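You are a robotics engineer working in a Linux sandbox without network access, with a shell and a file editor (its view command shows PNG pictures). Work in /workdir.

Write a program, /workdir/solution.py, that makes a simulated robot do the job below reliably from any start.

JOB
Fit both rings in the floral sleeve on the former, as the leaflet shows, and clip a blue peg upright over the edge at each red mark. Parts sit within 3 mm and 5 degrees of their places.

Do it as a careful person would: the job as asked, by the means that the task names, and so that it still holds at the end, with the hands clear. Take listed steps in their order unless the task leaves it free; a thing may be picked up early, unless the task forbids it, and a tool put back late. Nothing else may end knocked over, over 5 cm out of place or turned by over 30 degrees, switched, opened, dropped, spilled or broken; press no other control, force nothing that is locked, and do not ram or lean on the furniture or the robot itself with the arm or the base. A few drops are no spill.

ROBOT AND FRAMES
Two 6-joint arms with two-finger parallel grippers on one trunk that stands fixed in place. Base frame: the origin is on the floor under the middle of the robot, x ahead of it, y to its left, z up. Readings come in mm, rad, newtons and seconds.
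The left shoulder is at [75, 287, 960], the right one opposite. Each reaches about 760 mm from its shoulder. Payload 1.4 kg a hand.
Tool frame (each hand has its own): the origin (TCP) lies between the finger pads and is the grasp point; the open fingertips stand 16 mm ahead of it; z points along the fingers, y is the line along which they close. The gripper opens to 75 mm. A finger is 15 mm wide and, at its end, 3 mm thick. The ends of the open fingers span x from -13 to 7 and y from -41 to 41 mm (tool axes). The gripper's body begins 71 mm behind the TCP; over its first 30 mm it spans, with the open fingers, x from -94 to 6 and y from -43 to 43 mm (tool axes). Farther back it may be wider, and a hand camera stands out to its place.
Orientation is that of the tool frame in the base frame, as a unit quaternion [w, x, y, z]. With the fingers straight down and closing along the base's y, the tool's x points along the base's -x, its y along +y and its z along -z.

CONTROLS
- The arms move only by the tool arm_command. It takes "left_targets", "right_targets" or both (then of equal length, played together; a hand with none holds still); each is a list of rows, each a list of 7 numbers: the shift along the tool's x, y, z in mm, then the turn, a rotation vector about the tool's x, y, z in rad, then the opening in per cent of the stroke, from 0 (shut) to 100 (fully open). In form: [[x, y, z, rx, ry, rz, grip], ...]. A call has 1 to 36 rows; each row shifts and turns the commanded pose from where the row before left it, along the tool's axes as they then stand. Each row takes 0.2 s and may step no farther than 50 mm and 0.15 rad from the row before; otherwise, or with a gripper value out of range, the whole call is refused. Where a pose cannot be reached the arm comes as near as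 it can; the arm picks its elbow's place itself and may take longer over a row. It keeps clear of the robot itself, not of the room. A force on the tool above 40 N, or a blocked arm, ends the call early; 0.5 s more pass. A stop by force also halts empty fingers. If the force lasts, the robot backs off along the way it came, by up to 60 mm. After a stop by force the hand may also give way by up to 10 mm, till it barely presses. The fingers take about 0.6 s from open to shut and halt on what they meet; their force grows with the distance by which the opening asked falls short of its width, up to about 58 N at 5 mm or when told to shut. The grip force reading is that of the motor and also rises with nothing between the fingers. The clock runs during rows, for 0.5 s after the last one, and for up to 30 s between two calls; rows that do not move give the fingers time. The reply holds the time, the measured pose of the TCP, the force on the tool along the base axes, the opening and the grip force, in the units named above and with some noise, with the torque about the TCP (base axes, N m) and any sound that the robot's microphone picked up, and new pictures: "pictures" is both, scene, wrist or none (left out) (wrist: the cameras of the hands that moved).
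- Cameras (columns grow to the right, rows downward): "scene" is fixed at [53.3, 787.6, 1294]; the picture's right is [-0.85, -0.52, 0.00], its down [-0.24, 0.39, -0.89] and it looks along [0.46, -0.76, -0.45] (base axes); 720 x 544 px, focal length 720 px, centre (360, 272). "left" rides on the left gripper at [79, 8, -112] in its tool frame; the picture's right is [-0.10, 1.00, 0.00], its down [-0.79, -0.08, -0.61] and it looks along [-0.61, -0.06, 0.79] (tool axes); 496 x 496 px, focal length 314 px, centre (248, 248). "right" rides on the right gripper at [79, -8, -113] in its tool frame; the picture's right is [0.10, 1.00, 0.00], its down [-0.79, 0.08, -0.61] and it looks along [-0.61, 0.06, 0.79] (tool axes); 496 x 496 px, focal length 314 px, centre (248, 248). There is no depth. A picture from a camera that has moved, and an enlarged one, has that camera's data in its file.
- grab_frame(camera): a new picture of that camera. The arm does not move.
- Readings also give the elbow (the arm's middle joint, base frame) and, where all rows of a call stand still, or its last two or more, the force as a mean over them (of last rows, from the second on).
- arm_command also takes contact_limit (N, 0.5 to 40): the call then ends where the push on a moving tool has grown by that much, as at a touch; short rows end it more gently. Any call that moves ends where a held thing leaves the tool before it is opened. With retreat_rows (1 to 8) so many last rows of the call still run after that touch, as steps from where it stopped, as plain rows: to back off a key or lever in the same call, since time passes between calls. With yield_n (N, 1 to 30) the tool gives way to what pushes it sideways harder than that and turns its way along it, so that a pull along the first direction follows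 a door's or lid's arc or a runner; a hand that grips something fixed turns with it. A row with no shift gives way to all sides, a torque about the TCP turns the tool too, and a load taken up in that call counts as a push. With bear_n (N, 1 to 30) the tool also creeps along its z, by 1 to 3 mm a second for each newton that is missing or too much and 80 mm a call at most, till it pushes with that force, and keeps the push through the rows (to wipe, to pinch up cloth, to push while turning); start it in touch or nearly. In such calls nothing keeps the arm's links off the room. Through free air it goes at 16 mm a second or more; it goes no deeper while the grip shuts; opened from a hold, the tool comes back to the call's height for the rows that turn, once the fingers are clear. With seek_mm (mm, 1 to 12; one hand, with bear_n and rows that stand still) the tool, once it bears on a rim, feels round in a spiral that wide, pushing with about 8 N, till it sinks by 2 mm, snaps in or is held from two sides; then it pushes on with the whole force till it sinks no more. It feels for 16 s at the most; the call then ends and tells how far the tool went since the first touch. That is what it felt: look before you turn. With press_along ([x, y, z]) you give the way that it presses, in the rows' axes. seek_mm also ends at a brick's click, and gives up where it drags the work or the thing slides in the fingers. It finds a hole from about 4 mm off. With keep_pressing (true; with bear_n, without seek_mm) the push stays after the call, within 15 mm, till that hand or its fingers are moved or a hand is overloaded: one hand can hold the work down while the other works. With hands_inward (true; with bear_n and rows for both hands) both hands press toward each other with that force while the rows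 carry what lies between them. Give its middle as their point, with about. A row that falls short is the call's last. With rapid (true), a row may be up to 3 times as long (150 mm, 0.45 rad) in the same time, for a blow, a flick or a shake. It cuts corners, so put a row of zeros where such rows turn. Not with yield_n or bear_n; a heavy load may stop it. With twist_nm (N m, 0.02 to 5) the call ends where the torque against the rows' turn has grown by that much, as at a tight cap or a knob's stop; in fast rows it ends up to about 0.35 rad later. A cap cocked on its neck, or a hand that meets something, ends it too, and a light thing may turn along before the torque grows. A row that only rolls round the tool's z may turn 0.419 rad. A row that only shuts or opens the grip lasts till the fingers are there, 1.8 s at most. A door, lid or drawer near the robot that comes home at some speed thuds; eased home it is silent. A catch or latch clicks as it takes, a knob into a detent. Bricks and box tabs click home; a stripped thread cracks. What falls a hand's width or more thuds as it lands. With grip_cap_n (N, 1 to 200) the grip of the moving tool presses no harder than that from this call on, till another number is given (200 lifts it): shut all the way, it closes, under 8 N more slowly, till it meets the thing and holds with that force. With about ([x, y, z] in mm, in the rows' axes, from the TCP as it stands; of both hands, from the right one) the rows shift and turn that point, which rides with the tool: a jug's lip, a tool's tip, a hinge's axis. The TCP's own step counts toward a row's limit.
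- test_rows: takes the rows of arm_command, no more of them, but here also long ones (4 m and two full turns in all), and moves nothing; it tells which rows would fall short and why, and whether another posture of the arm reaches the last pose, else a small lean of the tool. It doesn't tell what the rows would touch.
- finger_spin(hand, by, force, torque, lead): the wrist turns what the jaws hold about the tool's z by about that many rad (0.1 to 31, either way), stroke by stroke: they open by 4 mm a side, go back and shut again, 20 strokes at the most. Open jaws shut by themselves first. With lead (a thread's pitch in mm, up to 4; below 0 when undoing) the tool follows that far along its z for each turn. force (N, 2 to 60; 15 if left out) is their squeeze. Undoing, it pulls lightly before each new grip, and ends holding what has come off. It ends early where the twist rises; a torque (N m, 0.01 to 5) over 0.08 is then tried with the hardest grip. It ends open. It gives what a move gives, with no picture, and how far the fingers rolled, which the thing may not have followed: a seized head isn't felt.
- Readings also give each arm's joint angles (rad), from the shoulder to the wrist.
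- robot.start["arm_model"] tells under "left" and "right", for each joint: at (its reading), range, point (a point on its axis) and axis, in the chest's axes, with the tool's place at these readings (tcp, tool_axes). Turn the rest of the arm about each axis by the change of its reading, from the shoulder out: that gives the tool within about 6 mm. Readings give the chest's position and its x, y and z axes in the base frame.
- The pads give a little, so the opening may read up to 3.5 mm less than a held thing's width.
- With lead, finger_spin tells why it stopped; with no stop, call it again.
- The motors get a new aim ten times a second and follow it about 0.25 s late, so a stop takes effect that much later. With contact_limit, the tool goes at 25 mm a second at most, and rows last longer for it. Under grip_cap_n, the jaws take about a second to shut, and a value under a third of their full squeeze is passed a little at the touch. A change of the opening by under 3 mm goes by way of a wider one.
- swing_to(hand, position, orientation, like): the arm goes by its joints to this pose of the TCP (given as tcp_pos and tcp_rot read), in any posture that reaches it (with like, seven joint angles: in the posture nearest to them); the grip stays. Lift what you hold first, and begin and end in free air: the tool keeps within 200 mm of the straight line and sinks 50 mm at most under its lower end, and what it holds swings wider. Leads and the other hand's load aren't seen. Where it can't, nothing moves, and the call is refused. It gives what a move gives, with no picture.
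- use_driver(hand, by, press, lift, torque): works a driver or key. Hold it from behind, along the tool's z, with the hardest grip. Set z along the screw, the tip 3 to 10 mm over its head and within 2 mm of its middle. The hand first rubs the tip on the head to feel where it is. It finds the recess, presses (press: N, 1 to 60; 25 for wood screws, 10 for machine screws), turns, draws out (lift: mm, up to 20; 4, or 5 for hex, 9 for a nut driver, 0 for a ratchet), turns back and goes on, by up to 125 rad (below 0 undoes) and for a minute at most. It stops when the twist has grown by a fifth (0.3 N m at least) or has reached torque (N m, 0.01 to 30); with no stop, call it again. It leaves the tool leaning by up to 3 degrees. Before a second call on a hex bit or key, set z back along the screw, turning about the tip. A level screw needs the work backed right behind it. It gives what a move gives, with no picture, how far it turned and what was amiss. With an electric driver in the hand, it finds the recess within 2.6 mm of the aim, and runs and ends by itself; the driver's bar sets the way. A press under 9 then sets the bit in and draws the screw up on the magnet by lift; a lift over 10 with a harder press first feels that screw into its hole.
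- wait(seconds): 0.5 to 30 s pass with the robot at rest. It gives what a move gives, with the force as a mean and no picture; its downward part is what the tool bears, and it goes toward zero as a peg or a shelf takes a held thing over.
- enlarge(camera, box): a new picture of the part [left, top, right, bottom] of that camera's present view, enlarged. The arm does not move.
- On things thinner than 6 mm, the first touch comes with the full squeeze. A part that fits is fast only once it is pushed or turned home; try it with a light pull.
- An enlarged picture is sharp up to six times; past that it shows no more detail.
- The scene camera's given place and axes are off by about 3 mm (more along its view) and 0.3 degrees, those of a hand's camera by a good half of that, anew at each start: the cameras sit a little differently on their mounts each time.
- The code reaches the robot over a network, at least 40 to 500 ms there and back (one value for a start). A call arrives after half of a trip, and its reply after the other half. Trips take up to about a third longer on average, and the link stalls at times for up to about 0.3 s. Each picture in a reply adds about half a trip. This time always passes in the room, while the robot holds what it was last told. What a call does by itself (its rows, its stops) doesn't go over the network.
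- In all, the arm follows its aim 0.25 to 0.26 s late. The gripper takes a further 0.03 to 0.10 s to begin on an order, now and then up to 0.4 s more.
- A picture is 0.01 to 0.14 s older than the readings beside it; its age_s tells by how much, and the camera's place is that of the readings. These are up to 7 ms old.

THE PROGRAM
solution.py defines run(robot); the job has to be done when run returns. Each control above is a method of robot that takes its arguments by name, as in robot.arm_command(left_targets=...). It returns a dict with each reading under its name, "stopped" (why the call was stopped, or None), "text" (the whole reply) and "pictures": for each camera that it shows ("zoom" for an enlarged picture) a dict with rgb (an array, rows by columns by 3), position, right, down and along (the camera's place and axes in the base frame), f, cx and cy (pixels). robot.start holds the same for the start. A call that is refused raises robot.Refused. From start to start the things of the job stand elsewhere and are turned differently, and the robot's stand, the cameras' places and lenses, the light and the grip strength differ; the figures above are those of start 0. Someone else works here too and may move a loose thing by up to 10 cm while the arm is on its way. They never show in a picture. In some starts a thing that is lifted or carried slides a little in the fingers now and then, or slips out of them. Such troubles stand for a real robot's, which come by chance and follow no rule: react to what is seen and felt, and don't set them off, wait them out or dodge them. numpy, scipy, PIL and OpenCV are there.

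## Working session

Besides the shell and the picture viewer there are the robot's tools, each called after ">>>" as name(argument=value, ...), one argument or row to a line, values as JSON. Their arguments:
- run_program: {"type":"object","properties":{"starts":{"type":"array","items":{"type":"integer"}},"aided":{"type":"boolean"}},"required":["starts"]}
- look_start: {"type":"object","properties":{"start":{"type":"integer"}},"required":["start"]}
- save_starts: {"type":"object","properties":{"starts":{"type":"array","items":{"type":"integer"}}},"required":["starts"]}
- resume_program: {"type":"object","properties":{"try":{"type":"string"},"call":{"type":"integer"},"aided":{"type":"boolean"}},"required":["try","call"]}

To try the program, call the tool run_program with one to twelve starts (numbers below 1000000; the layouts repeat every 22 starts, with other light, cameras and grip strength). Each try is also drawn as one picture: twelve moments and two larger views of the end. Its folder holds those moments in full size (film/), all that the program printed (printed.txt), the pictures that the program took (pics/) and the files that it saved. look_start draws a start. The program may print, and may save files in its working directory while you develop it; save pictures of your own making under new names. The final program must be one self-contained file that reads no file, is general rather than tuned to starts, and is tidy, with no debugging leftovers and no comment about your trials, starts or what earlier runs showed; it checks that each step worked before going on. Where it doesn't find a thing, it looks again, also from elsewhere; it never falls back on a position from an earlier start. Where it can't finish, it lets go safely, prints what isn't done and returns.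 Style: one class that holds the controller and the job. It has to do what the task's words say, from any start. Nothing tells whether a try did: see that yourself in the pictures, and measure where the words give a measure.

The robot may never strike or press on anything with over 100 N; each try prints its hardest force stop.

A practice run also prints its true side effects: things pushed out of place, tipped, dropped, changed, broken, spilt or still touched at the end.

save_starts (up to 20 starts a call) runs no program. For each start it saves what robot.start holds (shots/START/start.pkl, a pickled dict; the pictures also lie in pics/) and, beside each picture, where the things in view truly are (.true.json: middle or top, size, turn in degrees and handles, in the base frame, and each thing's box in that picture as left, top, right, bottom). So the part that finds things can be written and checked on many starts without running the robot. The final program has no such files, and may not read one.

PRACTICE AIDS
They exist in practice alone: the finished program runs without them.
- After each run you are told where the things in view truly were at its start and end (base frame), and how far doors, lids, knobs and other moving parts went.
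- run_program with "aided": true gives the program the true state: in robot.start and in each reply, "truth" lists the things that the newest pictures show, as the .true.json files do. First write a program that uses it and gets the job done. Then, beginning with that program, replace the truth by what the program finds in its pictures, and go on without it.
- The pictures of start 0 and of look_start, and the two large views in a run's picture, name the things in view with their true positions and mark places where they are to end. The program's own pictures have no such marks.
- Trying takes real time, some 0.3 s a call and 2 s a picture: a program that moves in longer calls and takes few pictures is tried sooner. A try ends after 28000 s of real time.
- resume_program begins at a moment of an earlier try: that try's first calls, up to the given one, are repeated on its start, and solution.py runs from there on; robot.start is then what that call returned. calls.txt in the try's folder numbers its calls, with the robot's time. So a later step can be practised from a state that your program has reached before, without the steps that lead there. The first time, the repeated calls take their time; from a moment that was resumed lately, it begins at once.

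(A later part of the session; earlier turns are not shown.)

>>> run_program(
  starts=[0,1,9,11],
  aided=true,
)

```text
start 0: the program ran to its end; ended at 733 s after 461 calls; force stops 0; side effects: none; picture: runs/030_start0/film.png
truly, at the start (base frame, mm): plain ring middle [529.0, 385.0, 767.0], turned -90.0 degrees; floral sleeve middle [634.0, 230.0, 807.0], turned -90.0 degrees; spoked ring middle [629.0, -200.0, 773.0], turned -90.0 degrees; blue peg middle [462.0, -96.0, 806.0], turned 0.0 degrees; blue peg middle [462.0, -127.0, 806.0], turned 0.0 degrees; blue peg middle [462.0, -158.0, 806.0], turned 0.0 degrees; blue peg middle [462.0, -189.0, 806.0], turned 0.0 degrees; blue peg middle [462.0, -220.0, 806.0], turned 0.0 degrees; blue peg middle [462.0, -251.0, 806.0], turned 0.0 degrees; blue peg middle [462.0, -282.0, 806.0], turned 0.0 degrees; blue peg middle [462.0, -313.0, 806.0], turned 0.0 degrees; blue peg middle [462.0, -344.0, 806.0], turned 0.0 degrees; blue peg lever middle [454.0, -344.0, 803.0], turned to 9.7 degrees (shut 0.0, open 15.0); blue peg lever middle [454.0, -313.0, 803.0], turned to 9.7 degrees (shut 0.0, open 15.0); blue peg lever middle [454.0, -282.0, 803.0], turned to 9.7 degrees (shut 0.0, open 15.0); blue peg lever middle [454.0, -251.0, 803.0], turned to 9.7 degrees (shut 0.0, open 15.0)
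truly, at the end (base frame, mm): plain ring middle [635.0, 40.0, 775.0], turned -151.0 degrees; floral sleeve middle [634.0, 42.0, 837.0], turned -131.0 degrees; spoked ring middle [635.0, 38.0, 889.0], turned -91.0 degrees; blue peg middle [574.0, -12.0, 910.0], turned 91.0 degrees; blue peg middle [707.0, 8.0, 909.0], turned 113.0 degrees; blue peg middle [622.0, 115.0, 911.0], turned 67.0 degrees; blue peg middle [577.0, 90.0, 911.0], turned 128.0 degrees; blue peg middle [676.0, 104.0, 914.0], turned 34.0 degrees; blue peg middle [709.0, 62.0, 911.0], turned 101.0 degrees; blue peg middle [672.0, -31.0, 909.0], turned 114.0 degrees; blue peg middle [620.0, -39.0, 911.0], turned 99.0 degrees; blue peg middle [557.0, 39.0, 914.0], turned 96.0 degrees; blue peg lever middle [582.0, 85.0, 908.0], turned to 11.1 degrees (shut 0.0, open 15.0); blue peg lever middle [624.0, 107.0, 908.0], turned to 11.2 degrees (shut 0.0, open 15.0); blue peg lever middle [564.0, 39.0, 912.0], turned to 9.3 degrees (shut 0.0, open 15.0); blue peg lever middle [621.0, -31.0, 908.0], turned to 8.3 degrees (shut 0.0, open 15.0)
truly, parts that move: blue peg lever turns from 0 (shut) to 15 (open) degrees: 9.7 at the start, 9.7 to 9.7 on the way, 9.7 at the end; blue peg lever turns from 0 (shut) to 15 (open) degrees: 9.7 at the start, 9.7 to 9.7 on the way, 9.7 at the end; blue peg lever turns from 0 (shut) to 15 (open) degrees: 9.7 at the start, 9.7 to 9.7 on the way, 9.7 at the end; blue peg lever turns from 0 (shut) to 15 (open) degrees: 9.7 at the start, 9.6 to 9.7 on the way, 9.6 at the end; blue peg lever turns from 0 (shut) to 15 (open) degrees: 9.7 at the start, 9.6 to 9.7 on the way, 9.6 at the end; blue peg lever turns from 0 (shut) to 15 (open) degrees: 9.7 at the start, 9.5 to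 9.7 on the way, 9.5 at the end; blue peg lever turns from 0 (shut) to 15 (open) degrees: 9.7 at the start, 9.6 to 9.7 on the way, 9.6 at the end; blue peg lever turns from 0 (shut) to 15 (open) degrees: 9.7 at the start, 9.5 to 15 on the way, 15 at the end
Not done: the sleeve is not in its place; the peg at mark 5 sits amiss; the peg at mark 7 sits amiss; the peg at mark 9 sits amiss; the peg at mark 2 sits amiss.

start 1: the program ran to its end; ended at 570 s after 421 calls; force stops 0; side effects: none; picture: runs/030_start1/film.png
truly, at the start (base frame, mm): plain ring middle [579.0, 285.0, 767.0], turned -90.0 degrees; floral sleeve middle [684.0, 130.0, 807.0], turned -90.0 degrees; spoked ring middle [679.0, -300.0, 773.0], turned -90.0 degrees; blue peg middle [512.0, -196.0, 806.0], turned 0.0 degrees; blue peg middle [512.0, -227.0, 806.0], turned 0.0 degrees; blue peg middle [512.0, -258.0, 806.0], turned 0.0 degrees; blue peg middle [512.0, -289.0, 806.0], turned 0.0 degrees; blue peg middle [512.0, -320.0, 806.0], turned 0.0 degrees; blue peg middle [512.0, -351.0, 806.0], turned 0.0 degrees; blue peg middle [512.0, -382.0, 806.0], turned 0.0 degrees; blue peg middle [512.0, -413.0, 806.0], turned 0.0 degrees; blue peg middle [512.0, -444.0, 806.0], turned 0.0 degrees; blue peg lever middle [504.0, -444.0, 803.0], turned to 9.7 degrees (shut 0.0, open 15.0); blue peg lever middle [504.0, -413.0, 803.0], turned to 9.7 degrees (shut 0.0, open 15.0); blue peg lever middle [504.0, -382.0, 803.0], turned to 9.7 degrees (shut 0.0, open 15.0); blue peg lever middle [504.0, -351.0, 803.0], turned to 9.7 degrees (shut 0.0, open 15.0)
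truly, at the end (base frame, mm): plain ring middle [685.0, -59.0, 775.0], turned -139.0 degrees; floral sleeve middle [685.0, -58.0, 832.0], turned -123.0 degrees; spoked ring middle [686.0, -59.0, 889.0], turned -86.0 degrees; blue peg middle [621.0, -15.0, 907.0], turned -157.0 degrees; blue peg middle [665.0, 17.0, 907.0], turned 44.0 degrees; blue peg middle [719.0, 12.0, 907.0], turned -6.0 degrees; blue peg middle [756.0, -26.0, 906.0], turned -59.0 degrees; blue peg middle [761.0, -79.0, 908.0], turned -115.0 degrees; blue peg middle [729.0, -124.0, 907.0], turned -163.0 degrees; blue peg middle [678.0, -137.0, 906.0], turned 163.0 degrees; blue peg middle [629.0, -114.0, 907.0], turned 133.0 degrees; blue peg middle [607.0, -66.0, 909.0], turned 104.0 degrees; blue peg lever middle [627.0, -20.0, 905.0], turned to 12.2 degrees (shut 0.0, open 15.0); blue peg lever middle [667.0, 9.0, 904.0], turned to 12.3 degrees (shut 0.0, open 15.0); blue peg lever middle [615.0, -65.0, 906.0], turned to 11.0 degrees (shut 0.0, open 15.0); blue peg lever middle [716.0, 4.0, 905.0], turned to 11.6 degrees (shut 0.0, open 15.0)
truly, parts that move: blue peg lever turns from 0 (shut) to 15 (open) degrees: 9.7 at the start, 9.6 to 9.7 on the way, 9.6 at the end; blue peg lever turns from 0 (shut) to 15 (open) degrees: 9.7 at the start, 9.6 to 9.7 on the way, 9.6 at the end; blue peg lever turns from 0 (shut) to 15 (open) degrees: 9.7 at the start, 9.5 to 9.7 on the way, 9.5 at the end; blue peg lever turns from 0 (shut) to 15 (open) degrees: 9.7 at the start, 9.5 to 9.7 on the way, 9.5 at the end; blue peg lever turns from 0 (shut) to 15 (open) degrees: 9.7 at the start, 9.6 to 9.7 on the way, 9.6 at the end; blue peg lever turns from 0 (shut) to 15 (open) degrees: 9.7 at the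 start, 9.5 to 9.7 on the way, 9.5 at the end; blue peg lever turns from 0 (shut) to 15 (open) degrees: 9.7 at the start, 9.6 to 9.7 on the way, 9.6 at the end; blue peg lever turns from 0 (shut) to 15 (open) degrees: 9.7 at the start, 9.6 to 9.7 on the way, 9.6 at the end
Done.

start 9: the program ran to its end; ended at 629 s after 353 calls; force stops 0; side effects: none; picture: runs/030_start9/film.png
truly, at the start (base frame, mm): plain ring middle [479.0, 235.0, 767.0], turned -90.0 degrees; floral sleeve middle [584.0, 80.0, 807.0], turned -90.0 degrees; spoked ring middle [579.0, -350.0, 773.0], turned -90.0 degrees; blue peg middle [412.0, -246.0, 806.0], turned 0.0 degrees; blue peg middle [412.0, -277.0, 806.0], turned 0.0 degrees; blue peg middle [412.0, -308.0, 806.0], turned 0.0 degrees; blue peg middle [412.0, -370.0, 806.0], turned 0.0 degrees; blue peg middle [412.0, -432.0, 806.0], turned 0.0 degrees; blue peg middle [412.0, -463.0, 806.0], turned 0.0 degrees; blue peg middle [412.0, -494.0, 806.0], turned 0.0 degrees; blue peg lever middle [404.0, -494.0, 803.0], turned to 9.7 degrees (shut 0.0, open 15.0); blue peg lever middle [404.0, -463.0, 803.0], turned to 9.7 degrees (shut 0.0, open 15.0); blue peg lever middle [404.0, -432.0, 803.0], turned to 9.7 degrees (shut 0.0, open 15.0); blue peg lever middle [404.0, -401.0, 803.0], turned to 9.7 degrees (shut 0.0, open 15.0); blue peg lever middle [404.0, -370.0, 803.0], turned to 9.7 degrees (shut 0.0, open 15.0); blue peg lever middle [404.0, -339.0, 803.0], turned to 9.7 degrees (shut 0.0, open 15.0)
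truly, at the end (base frame, mm): floral sleeve middle [584.0, -109.0, 831.0], turned -123.0 degrees; spoked ring middle [585.0, -110.0, 889.0], turned -90.0 degrees; blue peg middle [525.0, -59.0, 908.0], turned 96.0 degrees; blue peg middle [570.0, -32.0, 908.0], turned 149.0 degrees; blue peg middle [624.0, -42.0, 908.0], turned 95.0 degrees; blue peg middle [658.0, -83.0, 908.0], turned -72.0 degrees; blue peg middle [658.0, -137.0, 908.0], turned 107.0 degrees; blue peg middle [624.0, -177.0, 907.0], turned 53.0 degrees; blue peg middle [572.0, -186.0, 907.0], turned 154.0 degrees; blue peg middle [526.0, -161.0, 907.0], turned 151.0 degrees; blue peg middle [506.0, -111.0, 908.0], turned 142.0 degrees; blue peg lever middle [571.0, -40.0, 905.0], turned to 12.2 degrees (shut 0.0, open 15.0); blue peg lever middle [531.0, -64.0, 906.0], turned to 11.9 degrees (shut 0.0, open 15.0); blue peg lever middle [620.0, -48.0, 905.0], turned to 11.4 degrees (shut 0.0, open 15.0); blue peg lever middle [532.0, -156.0, 904.0], turned to 10.9 degrees (shut 0.0, open 15.0); blue peg lever middle [514.0, -111.0, 905.0], turned to 11.6 degrees (shut 0.0, open 15.0)
truly, parts that move: blue peg lever turns from 0 (shut) to 15 (open) degrees: 9.7 at the start, 9.6 to 9.7 on the way, 9.6 at the end; blue peg lever turns from 0 (shut) to 15 (open) degrees: 9.7 at the start, 9.5 to 9.7 on the way, 9.5 at the end; blue peg lever turns from 0 (shut) to 15 (open) degrees: 9.7 at the start, 9.5 to 15 on the way, 15 at the end; blue peg lever turns from 0 (shut) to 15 (open) degrees: 9.7 at the start, 9.5 to 9.7 on the way, 9.5 at the end; blue peg lever turns from 0 (shut) to 15 (open) degrees: 9.7 at the start, 9.5 to 15 on the way, 15 at the end; blue peg lever turns from 0 (shut)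 to 15 (open) degrees: 9.7 at the start, 9.5 to 9.7 on the way, 9.5 at the end; blue peg lever turns from 0 (shut) to 15 (open) degrees: 9.7 at the start, 9.5 to 9.7 on the way, 9.5 at the end; blue peg lever turns from 0 (shut) to 15 (open) degrees: 9.7 at the start, 9.5 to 9.7 on the way, 9.5 at the end
Done.

start 11: the program ran to its end; ended at 650 s after 489 calls; force stops 0; side effects: none; picture: runs/030_start11/film.png
truly, at the start (base frame, mm): plain ring middle [579.0, 385.0, 767.0], turned -90.0 degrees; floral sleeve middle [684.0, 230.0, 807.0], turned -90.0 degrees; spoked ring middle [679.0, -200.0, 773.0], turned -90.0 degrees; blue peg middle [512.0, -96.0, 806.0], turned 0.0 degrees; blue peg middle [512.0, -127.0, 806.0], turned 0.0 degrees; blue peg middle [512.0, -158.0, 806.0], turned 0.0 degrees; blue peg middle [512.0, -189.0, 806.0], turned 0.0 degrees; blue peg middle [512.0, -220.0, 806.0], turned 0.0 degrees; blue peg middle [512.0, -251.0, 806.0], turned 0.0 degrees; blue peg middle [512.0, -282.0, 806.0], turned 0.0 degrees; blue peg middle [512.0, -313.0, 806.0], turned 0.0 degrees; blue peg middle [512.0, -344.0, 806.0], turned 0.0 degrees; blue peg lever middle [504.0, -96.0, 803.0], turned to 9.7 degrees (shut 0.0, open 15.0); blue peg lever middle [504.0, -127.0, 803.0], turned to 9.7 degrees (shut 0.0, open 15.0); blue peg lever middle [504.0, -344.0, 803.0], turned to 9.7 degrees (shut 0.0, open 15.0); blue peg lever middle [504.0, -313.0, 803.0], turned to 9.7 degrees (shut 0.0, open 15.0)
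truly, at the end (base frame, mm): plain ring middle [684.0, 41.0, 775.0], turned -145.0 degrees; floral sleeve middle [684.0, 42.0, 833.0], turned -125.0 degrees; spoked ring middle [685.0, 41.0, 889.0], turned -91.0 degrees; blue peg middle [626.0, -11.0, 907.0], turned 55.0 degrees; blue peg middle [759.0, 14.0, 907.0], turned 155.0 degrees; blue peg middle [672.0, 118.0, 909.0], turned 82.0 degrees; blue peg middle [626.0, 92.0, 909.0], turned 103.0 degrees; blue peg middle [725.0, 108.0, 908.0], turned 20.0 degrees; blue peg middle [759.0, 67.0, 909.0], turned -82.0 degrees; blue peg middle [724.0, -27.0, 908.0], turned 165.0 degrees; blue peg middle [672.0, -37.0, 908.0], turned 145.0 degrees; blue peg middle [607.0, 39.0, 909.0], turned 107.0 degrees; blue peg lever middle [632.0, 87.0, 907.0], turned to 11.7 degrees (shut 0.0, open 15.0); blue peg lever middle [674.0, 110.0, 906.0], turned to 11.8 degrees (shut 0.0, open 15.0); blue peg lever middle [614.0, 39.0, 907.0], turned to 11.2 degrees (shut 0.0, open 15.0); blue peg lever middle [721.0, 101.0, 905.0], turned to 11.4 degrees (shut 0.0, open 15.0)
truly, parts that move: blue peg lever turns from 0 (shut) to 15 (open) degrees: 9.7 at the start, 9.5 to 9.7 on the way, 9.5 at the end; blue peg lever turns from 0 (shut) to 15 (open) degrees: 9.7 at the start, 9.5 to 9.7 on the way, 9.5 at the end; blue peg lever turns from 0 (shut) to 15 (open) degrees: 9.7 at the start, 9.5 to 15 on the way, 15 at the end; blue peg lever turns from 0 (shut) to 15 (open) degrees: 9.7 at the start, 9.5 to 9.7 on the way, 9.5 at the end; blue peg lever turns from 0 (shut) to 15 (open) degrees: 9.7 at the start, 9.5 to 9.7 on the way, 9.5 at the end; blue peg lever turns from 0 (shut) to 15 (open) degrees: 9.7 at the start, 9.5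 to 9.7 on the way, 9.5 at the end; blue peg lever turns from 0 (shut) to 15 (open) degrees: 9.7 at the start, 9.6 to 9.7 on the way, 9.6 at the end; blue peg lever turns from 0 (shut) to 15 (open) degrees: 9.7 at the start, 9.6 to 9.7 on the way, 9.6 at the end
Not done: the sleeve is not in its place.
```

```bash
cd /workdir && grep -E "TRUE|#####|SUNK|TROUBLE|peg placed|SLID|SURPRISE|grip|slide|STOP" runs/030_start0/log.txt | awk '{ if ($3=="TRUE") { k=$0; sub(/^\[[^]]*\] /,"",k); if (k!=last) print; last=k } else print }' | cut -c1-190 | sed -n 1,220p
```

```text
[0 t0] ##### survey
[10 t18] ##### fit_plain_ring
[25 t45] grip 1.8 57.7
[46 t72] ##### fit_sleeve
[55 t87] grip 0.3 58.5
[74 t111] ##### fit_spoked_ring
[85 t131] grip 38.1 58.5
[88 t135] TRUE sleeve [635.0, 40.0, 829.0] ring [630.  39. 928.] 
[96 t144] TRUE sleeve [635.0, 40.0, 829.0] ring [633.  38. 891.] 
[103 t152] TRUE sleeve [635.0, 40.0, 829.0] ring [631.  37. 894.] 
[109 t158] TRUE sleeve [635.0, 40.0, 829.0] ring [634.  39. 901.] 
[111 t161] TRUE sleeve [635.0, 40.0, 829.0] ring [635.  40. 889.] 
[114 t164] TRUE sleeve [635.0, 40.0, 829.0] ring [634.  40. 888.] 
[114 t164] ##### turn_former right 2 3.32
[118 t173] SUNK right ahead,side,up [ 1.4  1.3 -0.7] [ 0.8 -0.8  0.1] spare 32 trail [ -3. -21.  14. -12.  -4.  -3.]
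[119 t175] grip 17.9 57.7
[122 t179] TRUE sleeve [633.0, 40.0, 829.0] ring [633.  41. 888.] 
[122 t179] ##### clip_peg right 4
[127 t191] grip 6.0 58.0
[130 t200] TRUE sleeve [633.0, 40.0, 829.0] ring [633.  41. 888.] 4:+28.5
[134 t204] TRUE sleeve [633.0, 40.0, 829.0] ring [633.  41. 888.] 4:+22.5
[139 t209] TRUE sleeve [633.0, 40.0, 829.0] ring [633.  41. 888.] 4:+18.5
[140 t212] SUNK right ahead,side,up [-0.3  0.4 -1.5] [-0.  -0.3 -0. ] spare 42 trail [ -1. -19.   7.  -9.  -1.  -2.]
[143 t215] TRUE sleeve [634.0, 40.0, 829.0] ring [633.  41. 888.] 4:-1.5
[144 t215] peg placed 4 [-0.72 -0.34  0.02] [-0.39 -0.56 -0.78] 78 0.73
[144 t215] ##### turn_former left 2 2.09
[148 t228] SUNK left ahead,side,up [ 1.7  2.5 -3.2] [-0.  -0.3  0.2] spare 33 trail [  0. -24.  11. -11.  -3.  -1.]
[150 t230] grip 17.8 57.7
[153 t235] TRUE sleeve [635.0, 40.0, 829.0] ring [635.  41. 888.] 2:-1.5
[153 t235] ##### clip_peg left 5
[155 t241] TRUE sleeve [635.0, 40.0, 829.0] ring [635.  41. 888.] 4:-1.5
[158 t246] grip 5.7 58.1
[161 t252] TRUE sleeve [635.0, 40.0, 829.0] ring [635.  41. 888.] 4:-1.5 5:+30.5
[165 t257] TRUE sleeve [635.0, 40.0, 829.0] ring [635.  41. 888.] 4:-1.5 5:+17.5
[167 t261] SUNK left ahead,side,up [-0.9 -0.  -1.6] [-0.2  0.1  0.4] spare 39 trail [  0. -26.  23. -25.  -3.  -2.]
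[170 t263] TRUE sleeve [635.0, 40.0, 829.0] ring [635.  41. 888.] 4:-1.5 5:-4.5
[171 t263] peg placed 5 [-0.28  1.45 -2.6 ] [-0.53 -0.28 -3.24] 90 0.78
[177 t273] grip 6.3 58.0
[182 t277] TRUE sleeve [635.0, 40.0, 829.0] ring [635.  41. 888.] 4:-1.5 5:-0.5
[186 t281] peg placed 5 [-0.76 -0.82  0.71] [ 0.37 -0.19 -4.46] 82 0.72
[195 t294] grip 6.8 58.4
[198 t296] TRUE sleeve [634.0, 40.0, 829.0] ring [635.  41. 888.] 4:-1.5 5:-2.5
[201 t300] TRUE sleeve [635.0, 40.0, 829.0] ring [635.  41. 888.] 4:-1.5 5:-2.5
[202 t300] peg placed 5 [-0.62  0.92 -1.57] [ 0.01 -0.41 -3.72] 82 0.78
[202 t300] ##### clip_peg right 6
[209 t319] grip 6.5 57.9
[212 t326] TRUE sleeve [635.0, 40.0, 829.0] ring [635.  41. 888.] 4:-0.5 5:-2.5 6:+27.5
[216 t331] SURPRISE right [ 2.07 -0.39  3.35] [ 0.28 -0.34 -0.11]
[219 t334] TRUE sleeve [635.0, 40.0, 829.0] ring [635.  41. 888.] 4:-0.5 5:-2.5 6:+16.5
[220 t338] SUNK right ahead,side,up [-0.7 -0.5 -1.5] [-0.   0.4 -0. ] spare 33 trail [  1. -23.  18. -20.   1.  -0.]
[223 t340] TRUE sleeve [635.0, 40.0, 829.0] ring [635.  41. 888.] 4:-0.5 5:-2.5 6:-5.5
[224 t340] SURPRISE right [-0.68 -0.54 -3.52] [-0.29  0.32 -0.09]
[224 t340] peg placed 6 [ 0.13 -0.08 -4.32] [0.55 0.29 1.17] 84 0.86
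[230 t349] grip 5.9 57.9
[233 t351] TRUE sleeve [635.0, 40.0, 829.0] ring [635.  41. 888.] 4:-0.5 5:-2.5 6:-2.5
[243 t362] TRUE sleeve [635.0, 40.0, 829.0] ring [635.  41. 888.] 4:-0.5 5:-2.5 6:+1.5
[246 t366] TRUE sleeve [635.0, 40.0, 829.0] ring [635.  41. 888.] 4:-0.5 5:-2.5 6:+0.5
[247 t366] peg placed 6 [-0.54  0.56  1.62] [ 0.34 -0.22  0.18] 79 0.65
[247 t366] ##### turn_former right 0 3.32
[251 t375] SUNK right ahead,side,up [ 0.2 -1.3 -0.8] [ 0.4 -0.3  0.1] spare 29 trail [  1. -24.  19. -14.   1.  -3.]
[252 t376] grip 18.0 57.6
[255 t381] TRUE sleeve [631.0, 41.0, 829.0] ring [632.  42. 888.] 3:-0.5 4:-2.5 5:+1.5
[255 t381] ##### clip_peg right 7
[257 t388] TRUE sleeve [631.0, 41.0, 829.0] ring [632.  42. 888.] 4:-0.5 5:-2.5 6:+1.5
[264 t396] grip 6.6 58.2
[267 t404] TRUE sleeve [631.0, 41.0, 829.0] ring [632.  42. 888.] 4:-0.5 5:-2.5 6:+1.5 7:+32.5
[271 t409] TRUE sleeve [631.0, 41.0, 829.0] ring [632.  42. 888.] 4:-0.5 5:-2.5 6:+1.5 7:+20.5
[275 t416] SUNK right ahead,side,up [-0.4 -1.3 -0.8] [ 0.2 -0.3  0.4] spare 39 trail [  1. -19.  11. -14.   4.  -1.]
[278 t418] TRUE sleeve [632.0, 41.0, 829.0] ring [632.  42. 888.] 4:-0.5 5:-2.5 6:+1.5 7:-0.5
[279 t418] peg placed 7 [-0.15  0.02 -0.79] [-0.67 -0.49  1.06] 84 0.9
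[279 t418] ##### turn_former left 0 2.09
[283 t432] SUNK left ahead,side,up [ 2.7  2.9 -1.3] [ 0.3 -0.4  0.1] spare 35 trail [  2. -20.   8.  -7.   1.   1.]
[286 t435] grip 17.7 58.2
[289 t440] TRUE sleeve [634.0, 41.0, 830.0] ring [635.  41. 888.] 2:+0.5 3:-1.5 4:+1.5 5:-0.5
[289 t440] ##### clip_peg left 8
[291 t447] TRUE sleeve [634.0, 41.0, 830.0] ring [635.  41. 888.] 4:+0.5 5:-1.5 6:+1.5 7:-0.5
[293 t450] grip 6.5 57.7
[296 t457] TRUE sleeve [634.0, 41.0, 830.0] ring [635.  41. 888.] 4:+0.5 5:-1.5 6:+1.5 7:-0.5 8:+36.5
[299 t460] TRUE sleeve [634.0, 41.0, 830.0] ring [635.  41. 888.] 4:+0.5 5:-1.5 6:+1.5 7:-0.5 8:+19.5
[301 t465] SUNK left ahead,side,up [ 1.1  0.9 -0.5] [ 0.3 -0.5  0.5] spare 43 trail [  1. -20.  13. -12.   2.   1.]
[304 t467] TRUE sleeve [634.0, 41.0, 830.0] ring [635.  41. 888.] 4:+0.5 5:-1.5 6:+1.5 7:-0.5 8:-2.5
[305 t467] peg placed 8 [ 0.33 -1.25 -1.98] [-1.63  0.39 -1.7 ] 91 0.82
[305 t467] ##### clip_peg right 0
[312 t486] grip 6.2 57.6
[315 t493] TRUE sleeve [634.0, 41.0, 830.0] ring [635.  41. 888.] 0:+31.5 4:+0.5 5:-1.5 6:+1.5 7:-0.5 8:-2.5
[320 t499] TRUE sleeve [634.0, 41.0, 830.0] ring [635.  41. 888.] 0:+22.5 4:+0.5 5:-1.5 6:+1.5 7:-0.5 8:-2.5
[322 t504] SUNK right ahead,side,up [-0.5 -1.4 -2.4] [-0.1  0.2  0.1] spare 31 trail [  1. -20.   6.  -7.   6.  -1.]
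[326 t507] TRUE sleeve [635.0, 41.0, 837.0] ring [636.  43. 890.] 0:+4.5 4:+8.5 5:+4.5 6:+6.5 7:+4.5 8:+2.5
[327 t507] peg placed 0 [-0.39  1.16 -1.07] [ 2.56 -1.69 -4.45] 80 0.49
[332 t518] grip 6.8 58.2
[337 t523] TRUE sleeve [635.0, 41.0, 837.0] ring [636.  43. 890.] 0:+1.5 4:+8.5 5:+5.5 6:+6.5 7:+3.5 8:+2.5
[337 t523] SURPRISE left [-1.89 -0.21 -0.51] [-0.09  0.13 -0.17]
[339 t526] TRUE sleeve [635.0, 41.0, 837.0] ring [636.  43. 890.] 0:+4.5 4:+8.5 5:+4.5 6:+6.5 7:+3.5 8:+2.5
[339 t526] SLID
[340 t526] TRUE sleeve [635.0, 41.0, 837.0] ring [636.  43. 890.] 0:+3.5 4:+8.5 5:+4.5 6:+6.5 7:+3.5 8:+2.5
[343 t532] TRUE sleeve [635.0, 41.0, 837.0] ring [636.  43. 890.] 0:+4.5 4:+8.5 5:+4.5 6:+6.5 7:+4.5 8:+2.5
[344 t532] peg placed 0 [-0.15 -1.1   0.09] [ 2.39  0.77 -1.95] 80 0.6
[344 t532] ##### turn_former right 1 3.32
[347 t540] SUNK right ahead,side,up [ 0.1 -0.8  1.2] [ 0.1 -0.2  0.3] spare 29 trail [ -2. -14.   7.  -6.  -1.  -3.]
[348 t542] grip 17.9 57.8
[351 t546] TRUE sleeve [632.0, 41.0, 837.0] ring [635.  41. 890.] 3:+8.5 4:+4.5 5:+6.5 6:+4.5 7:+3.5 8:+5.5
[351 t546] SURPRISE left [ 1.43  0.64 -0.22] [-0.09 -0.09  0.27]
[351 t546] ##### clip_peg right 1
[351 t546] slide 4 -260.0 -310.0 -85.0 30.0
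[353 t554] TRUE sleeve [632.0, 41.0, 837.0] ring [635.  41. 890.] 0:+5.5 4:+8.5 5:+4.5 6:+6.5 7:+4.5 8:+3.5
[357 t559] grip 6.1 58.5
[366 t571] grip 5.8 57.8
[369 t578] TRUE sleeve [632.0, 41.0, 837.0] ring [635.  41. 890.] 0:+5.5 1:+32.5 4:+8.5 5:+4.5 6:+6.5 7:+4.5 8:+3.5
[373 t583] TRUE sleeve [631.0, 40.0, 837.0] ring [634.  42. 889.] 0:+2.5 1:+24.5 4:+10.5 5:+6.5 6:+6.5 7:+2.5 8:+0.5
[376 t587] TRUE sleeve [631.0, 40.0, 837.0] ring [634.  42. 889.] 0:+2.5 1:+26.5 4:+10.5 5:+6.5 6:+6.5 7:+2.5 8:+0.5
[377 t591] SUNK right ahead,side,up [-0.9 -0.3 -2.6] [-0.   0.3  0.3] spare 44 trail [ -4. -20.  11. -15.  -2.  -3.]
[383 t597] TRUE sleeve [630.0, 40.0, 837.0] ring [634.  41. 889.] 0:+2.5 1:+1.5 4:+10.5 5:+5.5 6:+6.5 7:+2.5 8:+1.5
[384 t597] peg placed 1 [ 0.91  0.91 -3.09] [ 0.32 -0.46  0.9 ] 65 0.83
[386 t600] SURPRISE right [-0.43 -0.81 -2.33] [-0.16  0.33 -0.04]
[391 t607] grip 5.3 58.2
[394 t609] TRUE sleeve [630.0, 41.0, 837.0] ring [634.  41. 889.] 0:+3.5 1:+7.5 4:+9.5 5:+4.5 6:+5.5 7:+2.5 8:+1.5
[398 t613] peg placed 1 [ 0.35 -0.71  2.19] [-0.38 -1.65  0.8 ] 86 0.83
[398 t613] ##### turn_former left 1 2.09
[403 t627] SUNK left ahead,side,up [ 0.  -0.5  0.9] [ 1.  -1.   0.1] spare 37 trail [  1. -16.  10. -11.   1.   0.]
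[404 t628] grip 17.8 58.1
[407 t634] TRUE sleeve [634.0, 42.0, 837.0] ring [636.  39. 889.] 2:+9.5 3:+5.5 4:+5.5 5:+3.5 6:+2.5 7:+3.5 8:+7.5
[407 t634] ##### clip_peg left 2
[409 t643] TRUE sleeve [634.0, 42.0, 837.0] ring [636.  39. 889.] 0:+3.5 1:+7.5 4:+9.5 5:+5.5 6:+5.5 7:+3.5 8:+2.5
[412 t648] grip 6.3 58.7
[415 t655] TRUE sleeve [634.0, 42.0, 837.0] ring [636.  39. 889.] 0:+3.5 1:+7.5 2:+30.5 4:+9.5 5:+5.5 6:+5.5 7:+3.5 8:+2.5
[420 t662] TRUE sleeve [634.0, 42.0, 837.0] ring [636.  39. 889.] 0:+3.5 1:+7.5 2:+25.5 4:+9.5 5:+5.5 6:+5.5 7:+3.5 8:+2.5
[423 t665] TRUE sleeve [634.0, 42.0, 837.0] ring [636.  39. 889.] 0:+3.5 1:+7.5 2:+26.5 4:+9.5 5:+5.5 6:+5.5 7:+3.5 8:+2.5
[424 t669] SUNK left ahead,side,up [-0.4  1.1  0.5] [-0.1 -0.5  0.4] spare 37 trail [  1. -12.   1.  -6.  -2.   5.]
[427 t672] TRUE sleeve [634.0, 41.0, 837.0] ring [636.  39. 889.] 0:+3.5 1:+6.5 2:+4.5 4:+10.5 5:+6.5 6:+6.5 7:+3.5 8:+1.5
[428 t672] peg placed 2 [ 0.07  0.7  -1.15] [-1.54 -2.41 -2.08] 86 0.85
[428 t672] ##### clip_peg right 3
[429 t678] slide 3 -229.0 -280.0 -85.0 20.0
[435 t691] grip 6.2 58.1
[441 t699] TRUE sleeve [633.0, 41.0, 837.0] ring [636.  39. 889.] 0:+3.5 1:+6.5 2:+5.5 4:+10.5 5:+6.5 6:+6.5 7:+3.5 8:+1.5
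[443 t702] grip 6.6 57.8
[446 t710] TRUE sleeve [633.0, 41.0, 837.0] ring [636.  39. 889.] 0:+3.5 1:+6.5 2:+5.5 3:+36.5 4:+10.5 5:+6.5 6:+6.5 7:+3.5 8:+1.5
[452 t717] TRUE sleeve [634.0, 42.0, 837.0] ring [635.  38. 889.] 0:+5.5 1:+9.5 2:+5.5 3:+31.5 4:+8.5 5:+3.5 6:+5.5 7:+3.5 8:+3.5
[454 t722] SUNK right ahead,side,up [ 0.4  0.7 -1.1] [-0.3 -0.2 -1.5] spare 39 trail [ -2. -23.  18. -17.   4.  -2.]
[457 t725] TRUE sleeve [634.0, 42.0, 837.0] ring [635.  38. 889.] 0:+5.5 1:+8.5 2:+5.5 3:+5.5 4:+8.5 5:+4.5 6:+5.5 7:+3.5 8:+3.5
[458 t725] peg placed 3 [-0.35  0.15 -0.99] [-0.18 -1.72 -0.51] 61 0.66
[461 t732] peg placed 4 [ 3.    1.27 -4.71] [-1.24 -0.46  3.66] 56 0.41
[461 t732] peg placed 5 [0.56 1.25 1.14] [-2.49  1.82  3.66] 53 0.92
[461 t732] peg placed 6 [2.24 1.18 3.08] [-1.72 -0.07 -1.06] 63 0.25
[461 t732] peg placed 7 [ 0.29 -0.98  1.97] [-0.71  1.6   1.06] 46 0.7
[461 t732] peg placed 8 [ 0.02 -2.68  1.8 ] [ 1.8   1.39 -3.9 ] 45 0.8
[461 t732] peg placed 0 [ 0.6  -2.29  0.11] [ 1.04 -2.2  -0.59] 56 0.73
[461 t732] peg placed 1 [-0.48 -0.5   3.05] [-1.79 -2.16 -2.71] 40 0.82
[461 t732] peg placed 2 [-0.22  1.26 -1.68] [-2.3  -2.54 -2.89] 54 0.81
[461 t732] peg placed 3 [ 0.26  0.18 -0.06] [-0.13 -1.74 -0.66] 40 0.88
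```

```bash
cd /workdir && awk -F'[][ ]' '$2>=312 && $2<=328' runs/030_start0/log.txt | cut -c1-200; sed -n 318,330p runs/030_start0/calls.txt | cut -c1-400; cat mm.py
```

```text
[312 t486] grip 6.2 57.6
[315 t493] TRUE sleeve [634.0, 41.0, 830.0] ring [635.  41. 888.] 0:+31.5 4:+0.5 5:-1.5 6:+1.5 7:-0.5 8:-2.5
[315 t493]   L113r sc0.70 [-0.7  0.8 -0.2][0. 0. 0.] board:149/0.91 former:106/0.89 sleeve:66/0.91 spoked:200/0.94 0:26/0.96 7:67/0.66 6:58/0.78 1:45/0.87
[315 t493]   L113r sc0.63 [ 0.4  1.  -0.1][ 1.3 -0.1  0.4] load:58/0.78
[316 t493] TRUE sleeve [634.0, 41.0, 830.0] ring [635.  41. 888.] 0:+31.5 4:+0.5 5:-1.5 6:+1.5 7:-0.5 8:-2.5
[316 t493]   L114l sc0.68 [-0.1 -0.4 -0.6][ 0.  -0.1  0. ] board:101/1.00 former:290/0.87 sleeve:213/0.95 spoked:318/0.83 0:26/0.81 7:40/0.72 6:77/0.58 1:49/0.92
[316 t493]   L114l sc0.73 [-1.  -1.3  0.6][-0.9  0.7 -1.5] load:56/0.88
[319 t499]    settled 2 [-0.1  0.4 -0. ] [-0.2  0.1  0.1]
[320 t499] TRUE sleeve [634.0, 41.0, 830.0] ring [635.  41. 888.] 0:+22.5 4:+0.5 5:-1.5 6:+1.5 7:-0.5 8:-2.5
[320 t499]   L115r sc0.69 [ 1.1 -0.2  0.7][ 0.1 -0.  -0.1] board:159/0.89 former:110/0.84 sleeve:71/0.92 spoked:198/0.95 0:19/1.00 7:63/0.83 6:58/0.83 1:51/0.75
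[320 t499]   L115r sc0.66 [ 0.   0.2 -0.1][-0.1 -0.1  0.1] load:70/0.83
[321 t499] TRUE sleeve [634.0, 41.0, 830.0] ring [635.  41. 888.] 0:+22.5 4:+0.5 5:-1.5 6:+1.5 7:-0.5 8:-2.5
[321 t499]   L116l sc0.68 [-0.  -0.2 -0.2][-0. -0.  0.] board:97/1.00 former:286/0.90 sleeve:205/0.92 spoked:306/0.80 0:27/0.78 7:39/0.85 6:77/0.58 1:49/0.90
[321 t499]   L116l sc0.75 [-0.  0. -0.][ 0. -0. -0.] load:53/0.92
[321 t499] peg error 22 [-0.78 -0.88  0.48] [ 0.05  0.   -0.18]
[322 t504] SUNK right ahead,side,up [-0.5 -1.4 -2.4] [-0.1  0.2  0.1] spare 31 trail [  1. -20.   6.  -7.   6.  -1.]
[323 t505]    settled 1 [-0.6 -1.4  1.4] [-0.4  0.1 -0. ]
[326 t507] TRUE sleeve [635.0, 41.0, 837.0] ring [636.  43. 890.] 0:+4.5 4:+8.5 5:+4.5 6:+6.5 7:+4.5 8:+2.5
[326 t507]   L117l sc0.53 [-0.5 -1.2 -0.1][ 0.1 -0.1 -0.1] board:162/0.89 former:326/0.90 sleeve:263/0.53 spoked:306/0.71 8:2/1.00 0:29/0.72 7:37/0.43 6:76/0.33 1:48/0.48 5:71/0.79
[326 t507]   L118l sc0.59 [-0.7 -0.1  0.5][ 0.  -0.   0.1] board:164/0.98 former:325/0.90 sleeve:260/0.58 spoked:314/0.70 8:1/1.00 0:35/0.83 7:38/0.63 6:79/0.46 1:48/0.52 5:72/0.79
[327 t507] TRUE sleeve [635.0, 41.0, 837.0] ring [636.  43. 890.] 0:+4.5 4:+8.5 5:+4.5 6:+6.5 7:+4.5 8:+2.5
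[327 t507]   L119r sc0.59 [ 0.1 -1.  -0.1][ 0.1 -0.  -0.1] board:161/0.89 former:107/0.90 sleeve:64/0.62 spoked:207/0.89 0:23/0.39 7:54/0.65 6:58/0.53 1:58/0.60 5:80/0.49
[327 t507]   L120r sc0.65 [-0.6 -1.8 -0.4][ 0.2  0.  -0.2] board:161/0.89 former:107/0.88 sleeve:64/0.80 spoked:208/0.88 0:22/0.41 7:66/0.89 6:58/0.91 1:61/0.82 5:82/0.50
[327 t507] placed spoked [1.1  1.83 1.55] 1.97 207 0.89
[327 t507] placed sleeve [-0.83  0.47  0.82] 0.47 64 0.62
[327 t507] peg placed 0 [-0.39  1.16 -1.07] [ 2.56 -1.69 -4.45] 80 0.49
318 498.3 s arm_command
319 499.3 s arm_command
320 499.6 s grab_frame
321 500.7 s enlarge
322 503.5 s arm_command
323 504.6 s arm_command
324 505.8 s arm_command
325 507.2 s arm_command
326 507.5 s enlarge
327 509.7 s grab_frame
328 512.9 s arm_command
329 513.3 s grab_frame
330 516.2 s arm_command
import sys,glob
from PIL import Image,ImageDraw
# usage: mm.py run cols scale numbers...   -> /tmp/m.png
run,cols,sc=sys.argv[1],int(sys.argv[2]),float(sys.argv[3])
fs=[glob.glob(f'/workdir/runs/{run}/L{int(n):03d}_*.jpg')[0] for n in sys.argv[4:]]
ims=[Image.open(f).convert('RGB') for f in fs]
ims=[i.resize((int(i.width*sc),int(i.height*sc)),Image.LANCZOS) for i in ims]
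w=max(i.width for i in ims);h=max(i.height for i in ims)
m=Image.new('RGB',(w*cols,h*((len(ims)+cols-1)//cols)))
for k,i in enumerate(ims):
    ImageDraw.Draw(i).text((3,3),fs[k][-10:-4],fill=(255,255,0)); m.paste(i,((k%cols)*w,(k//cols)*h))
m.save('/tmp/m.png')
```

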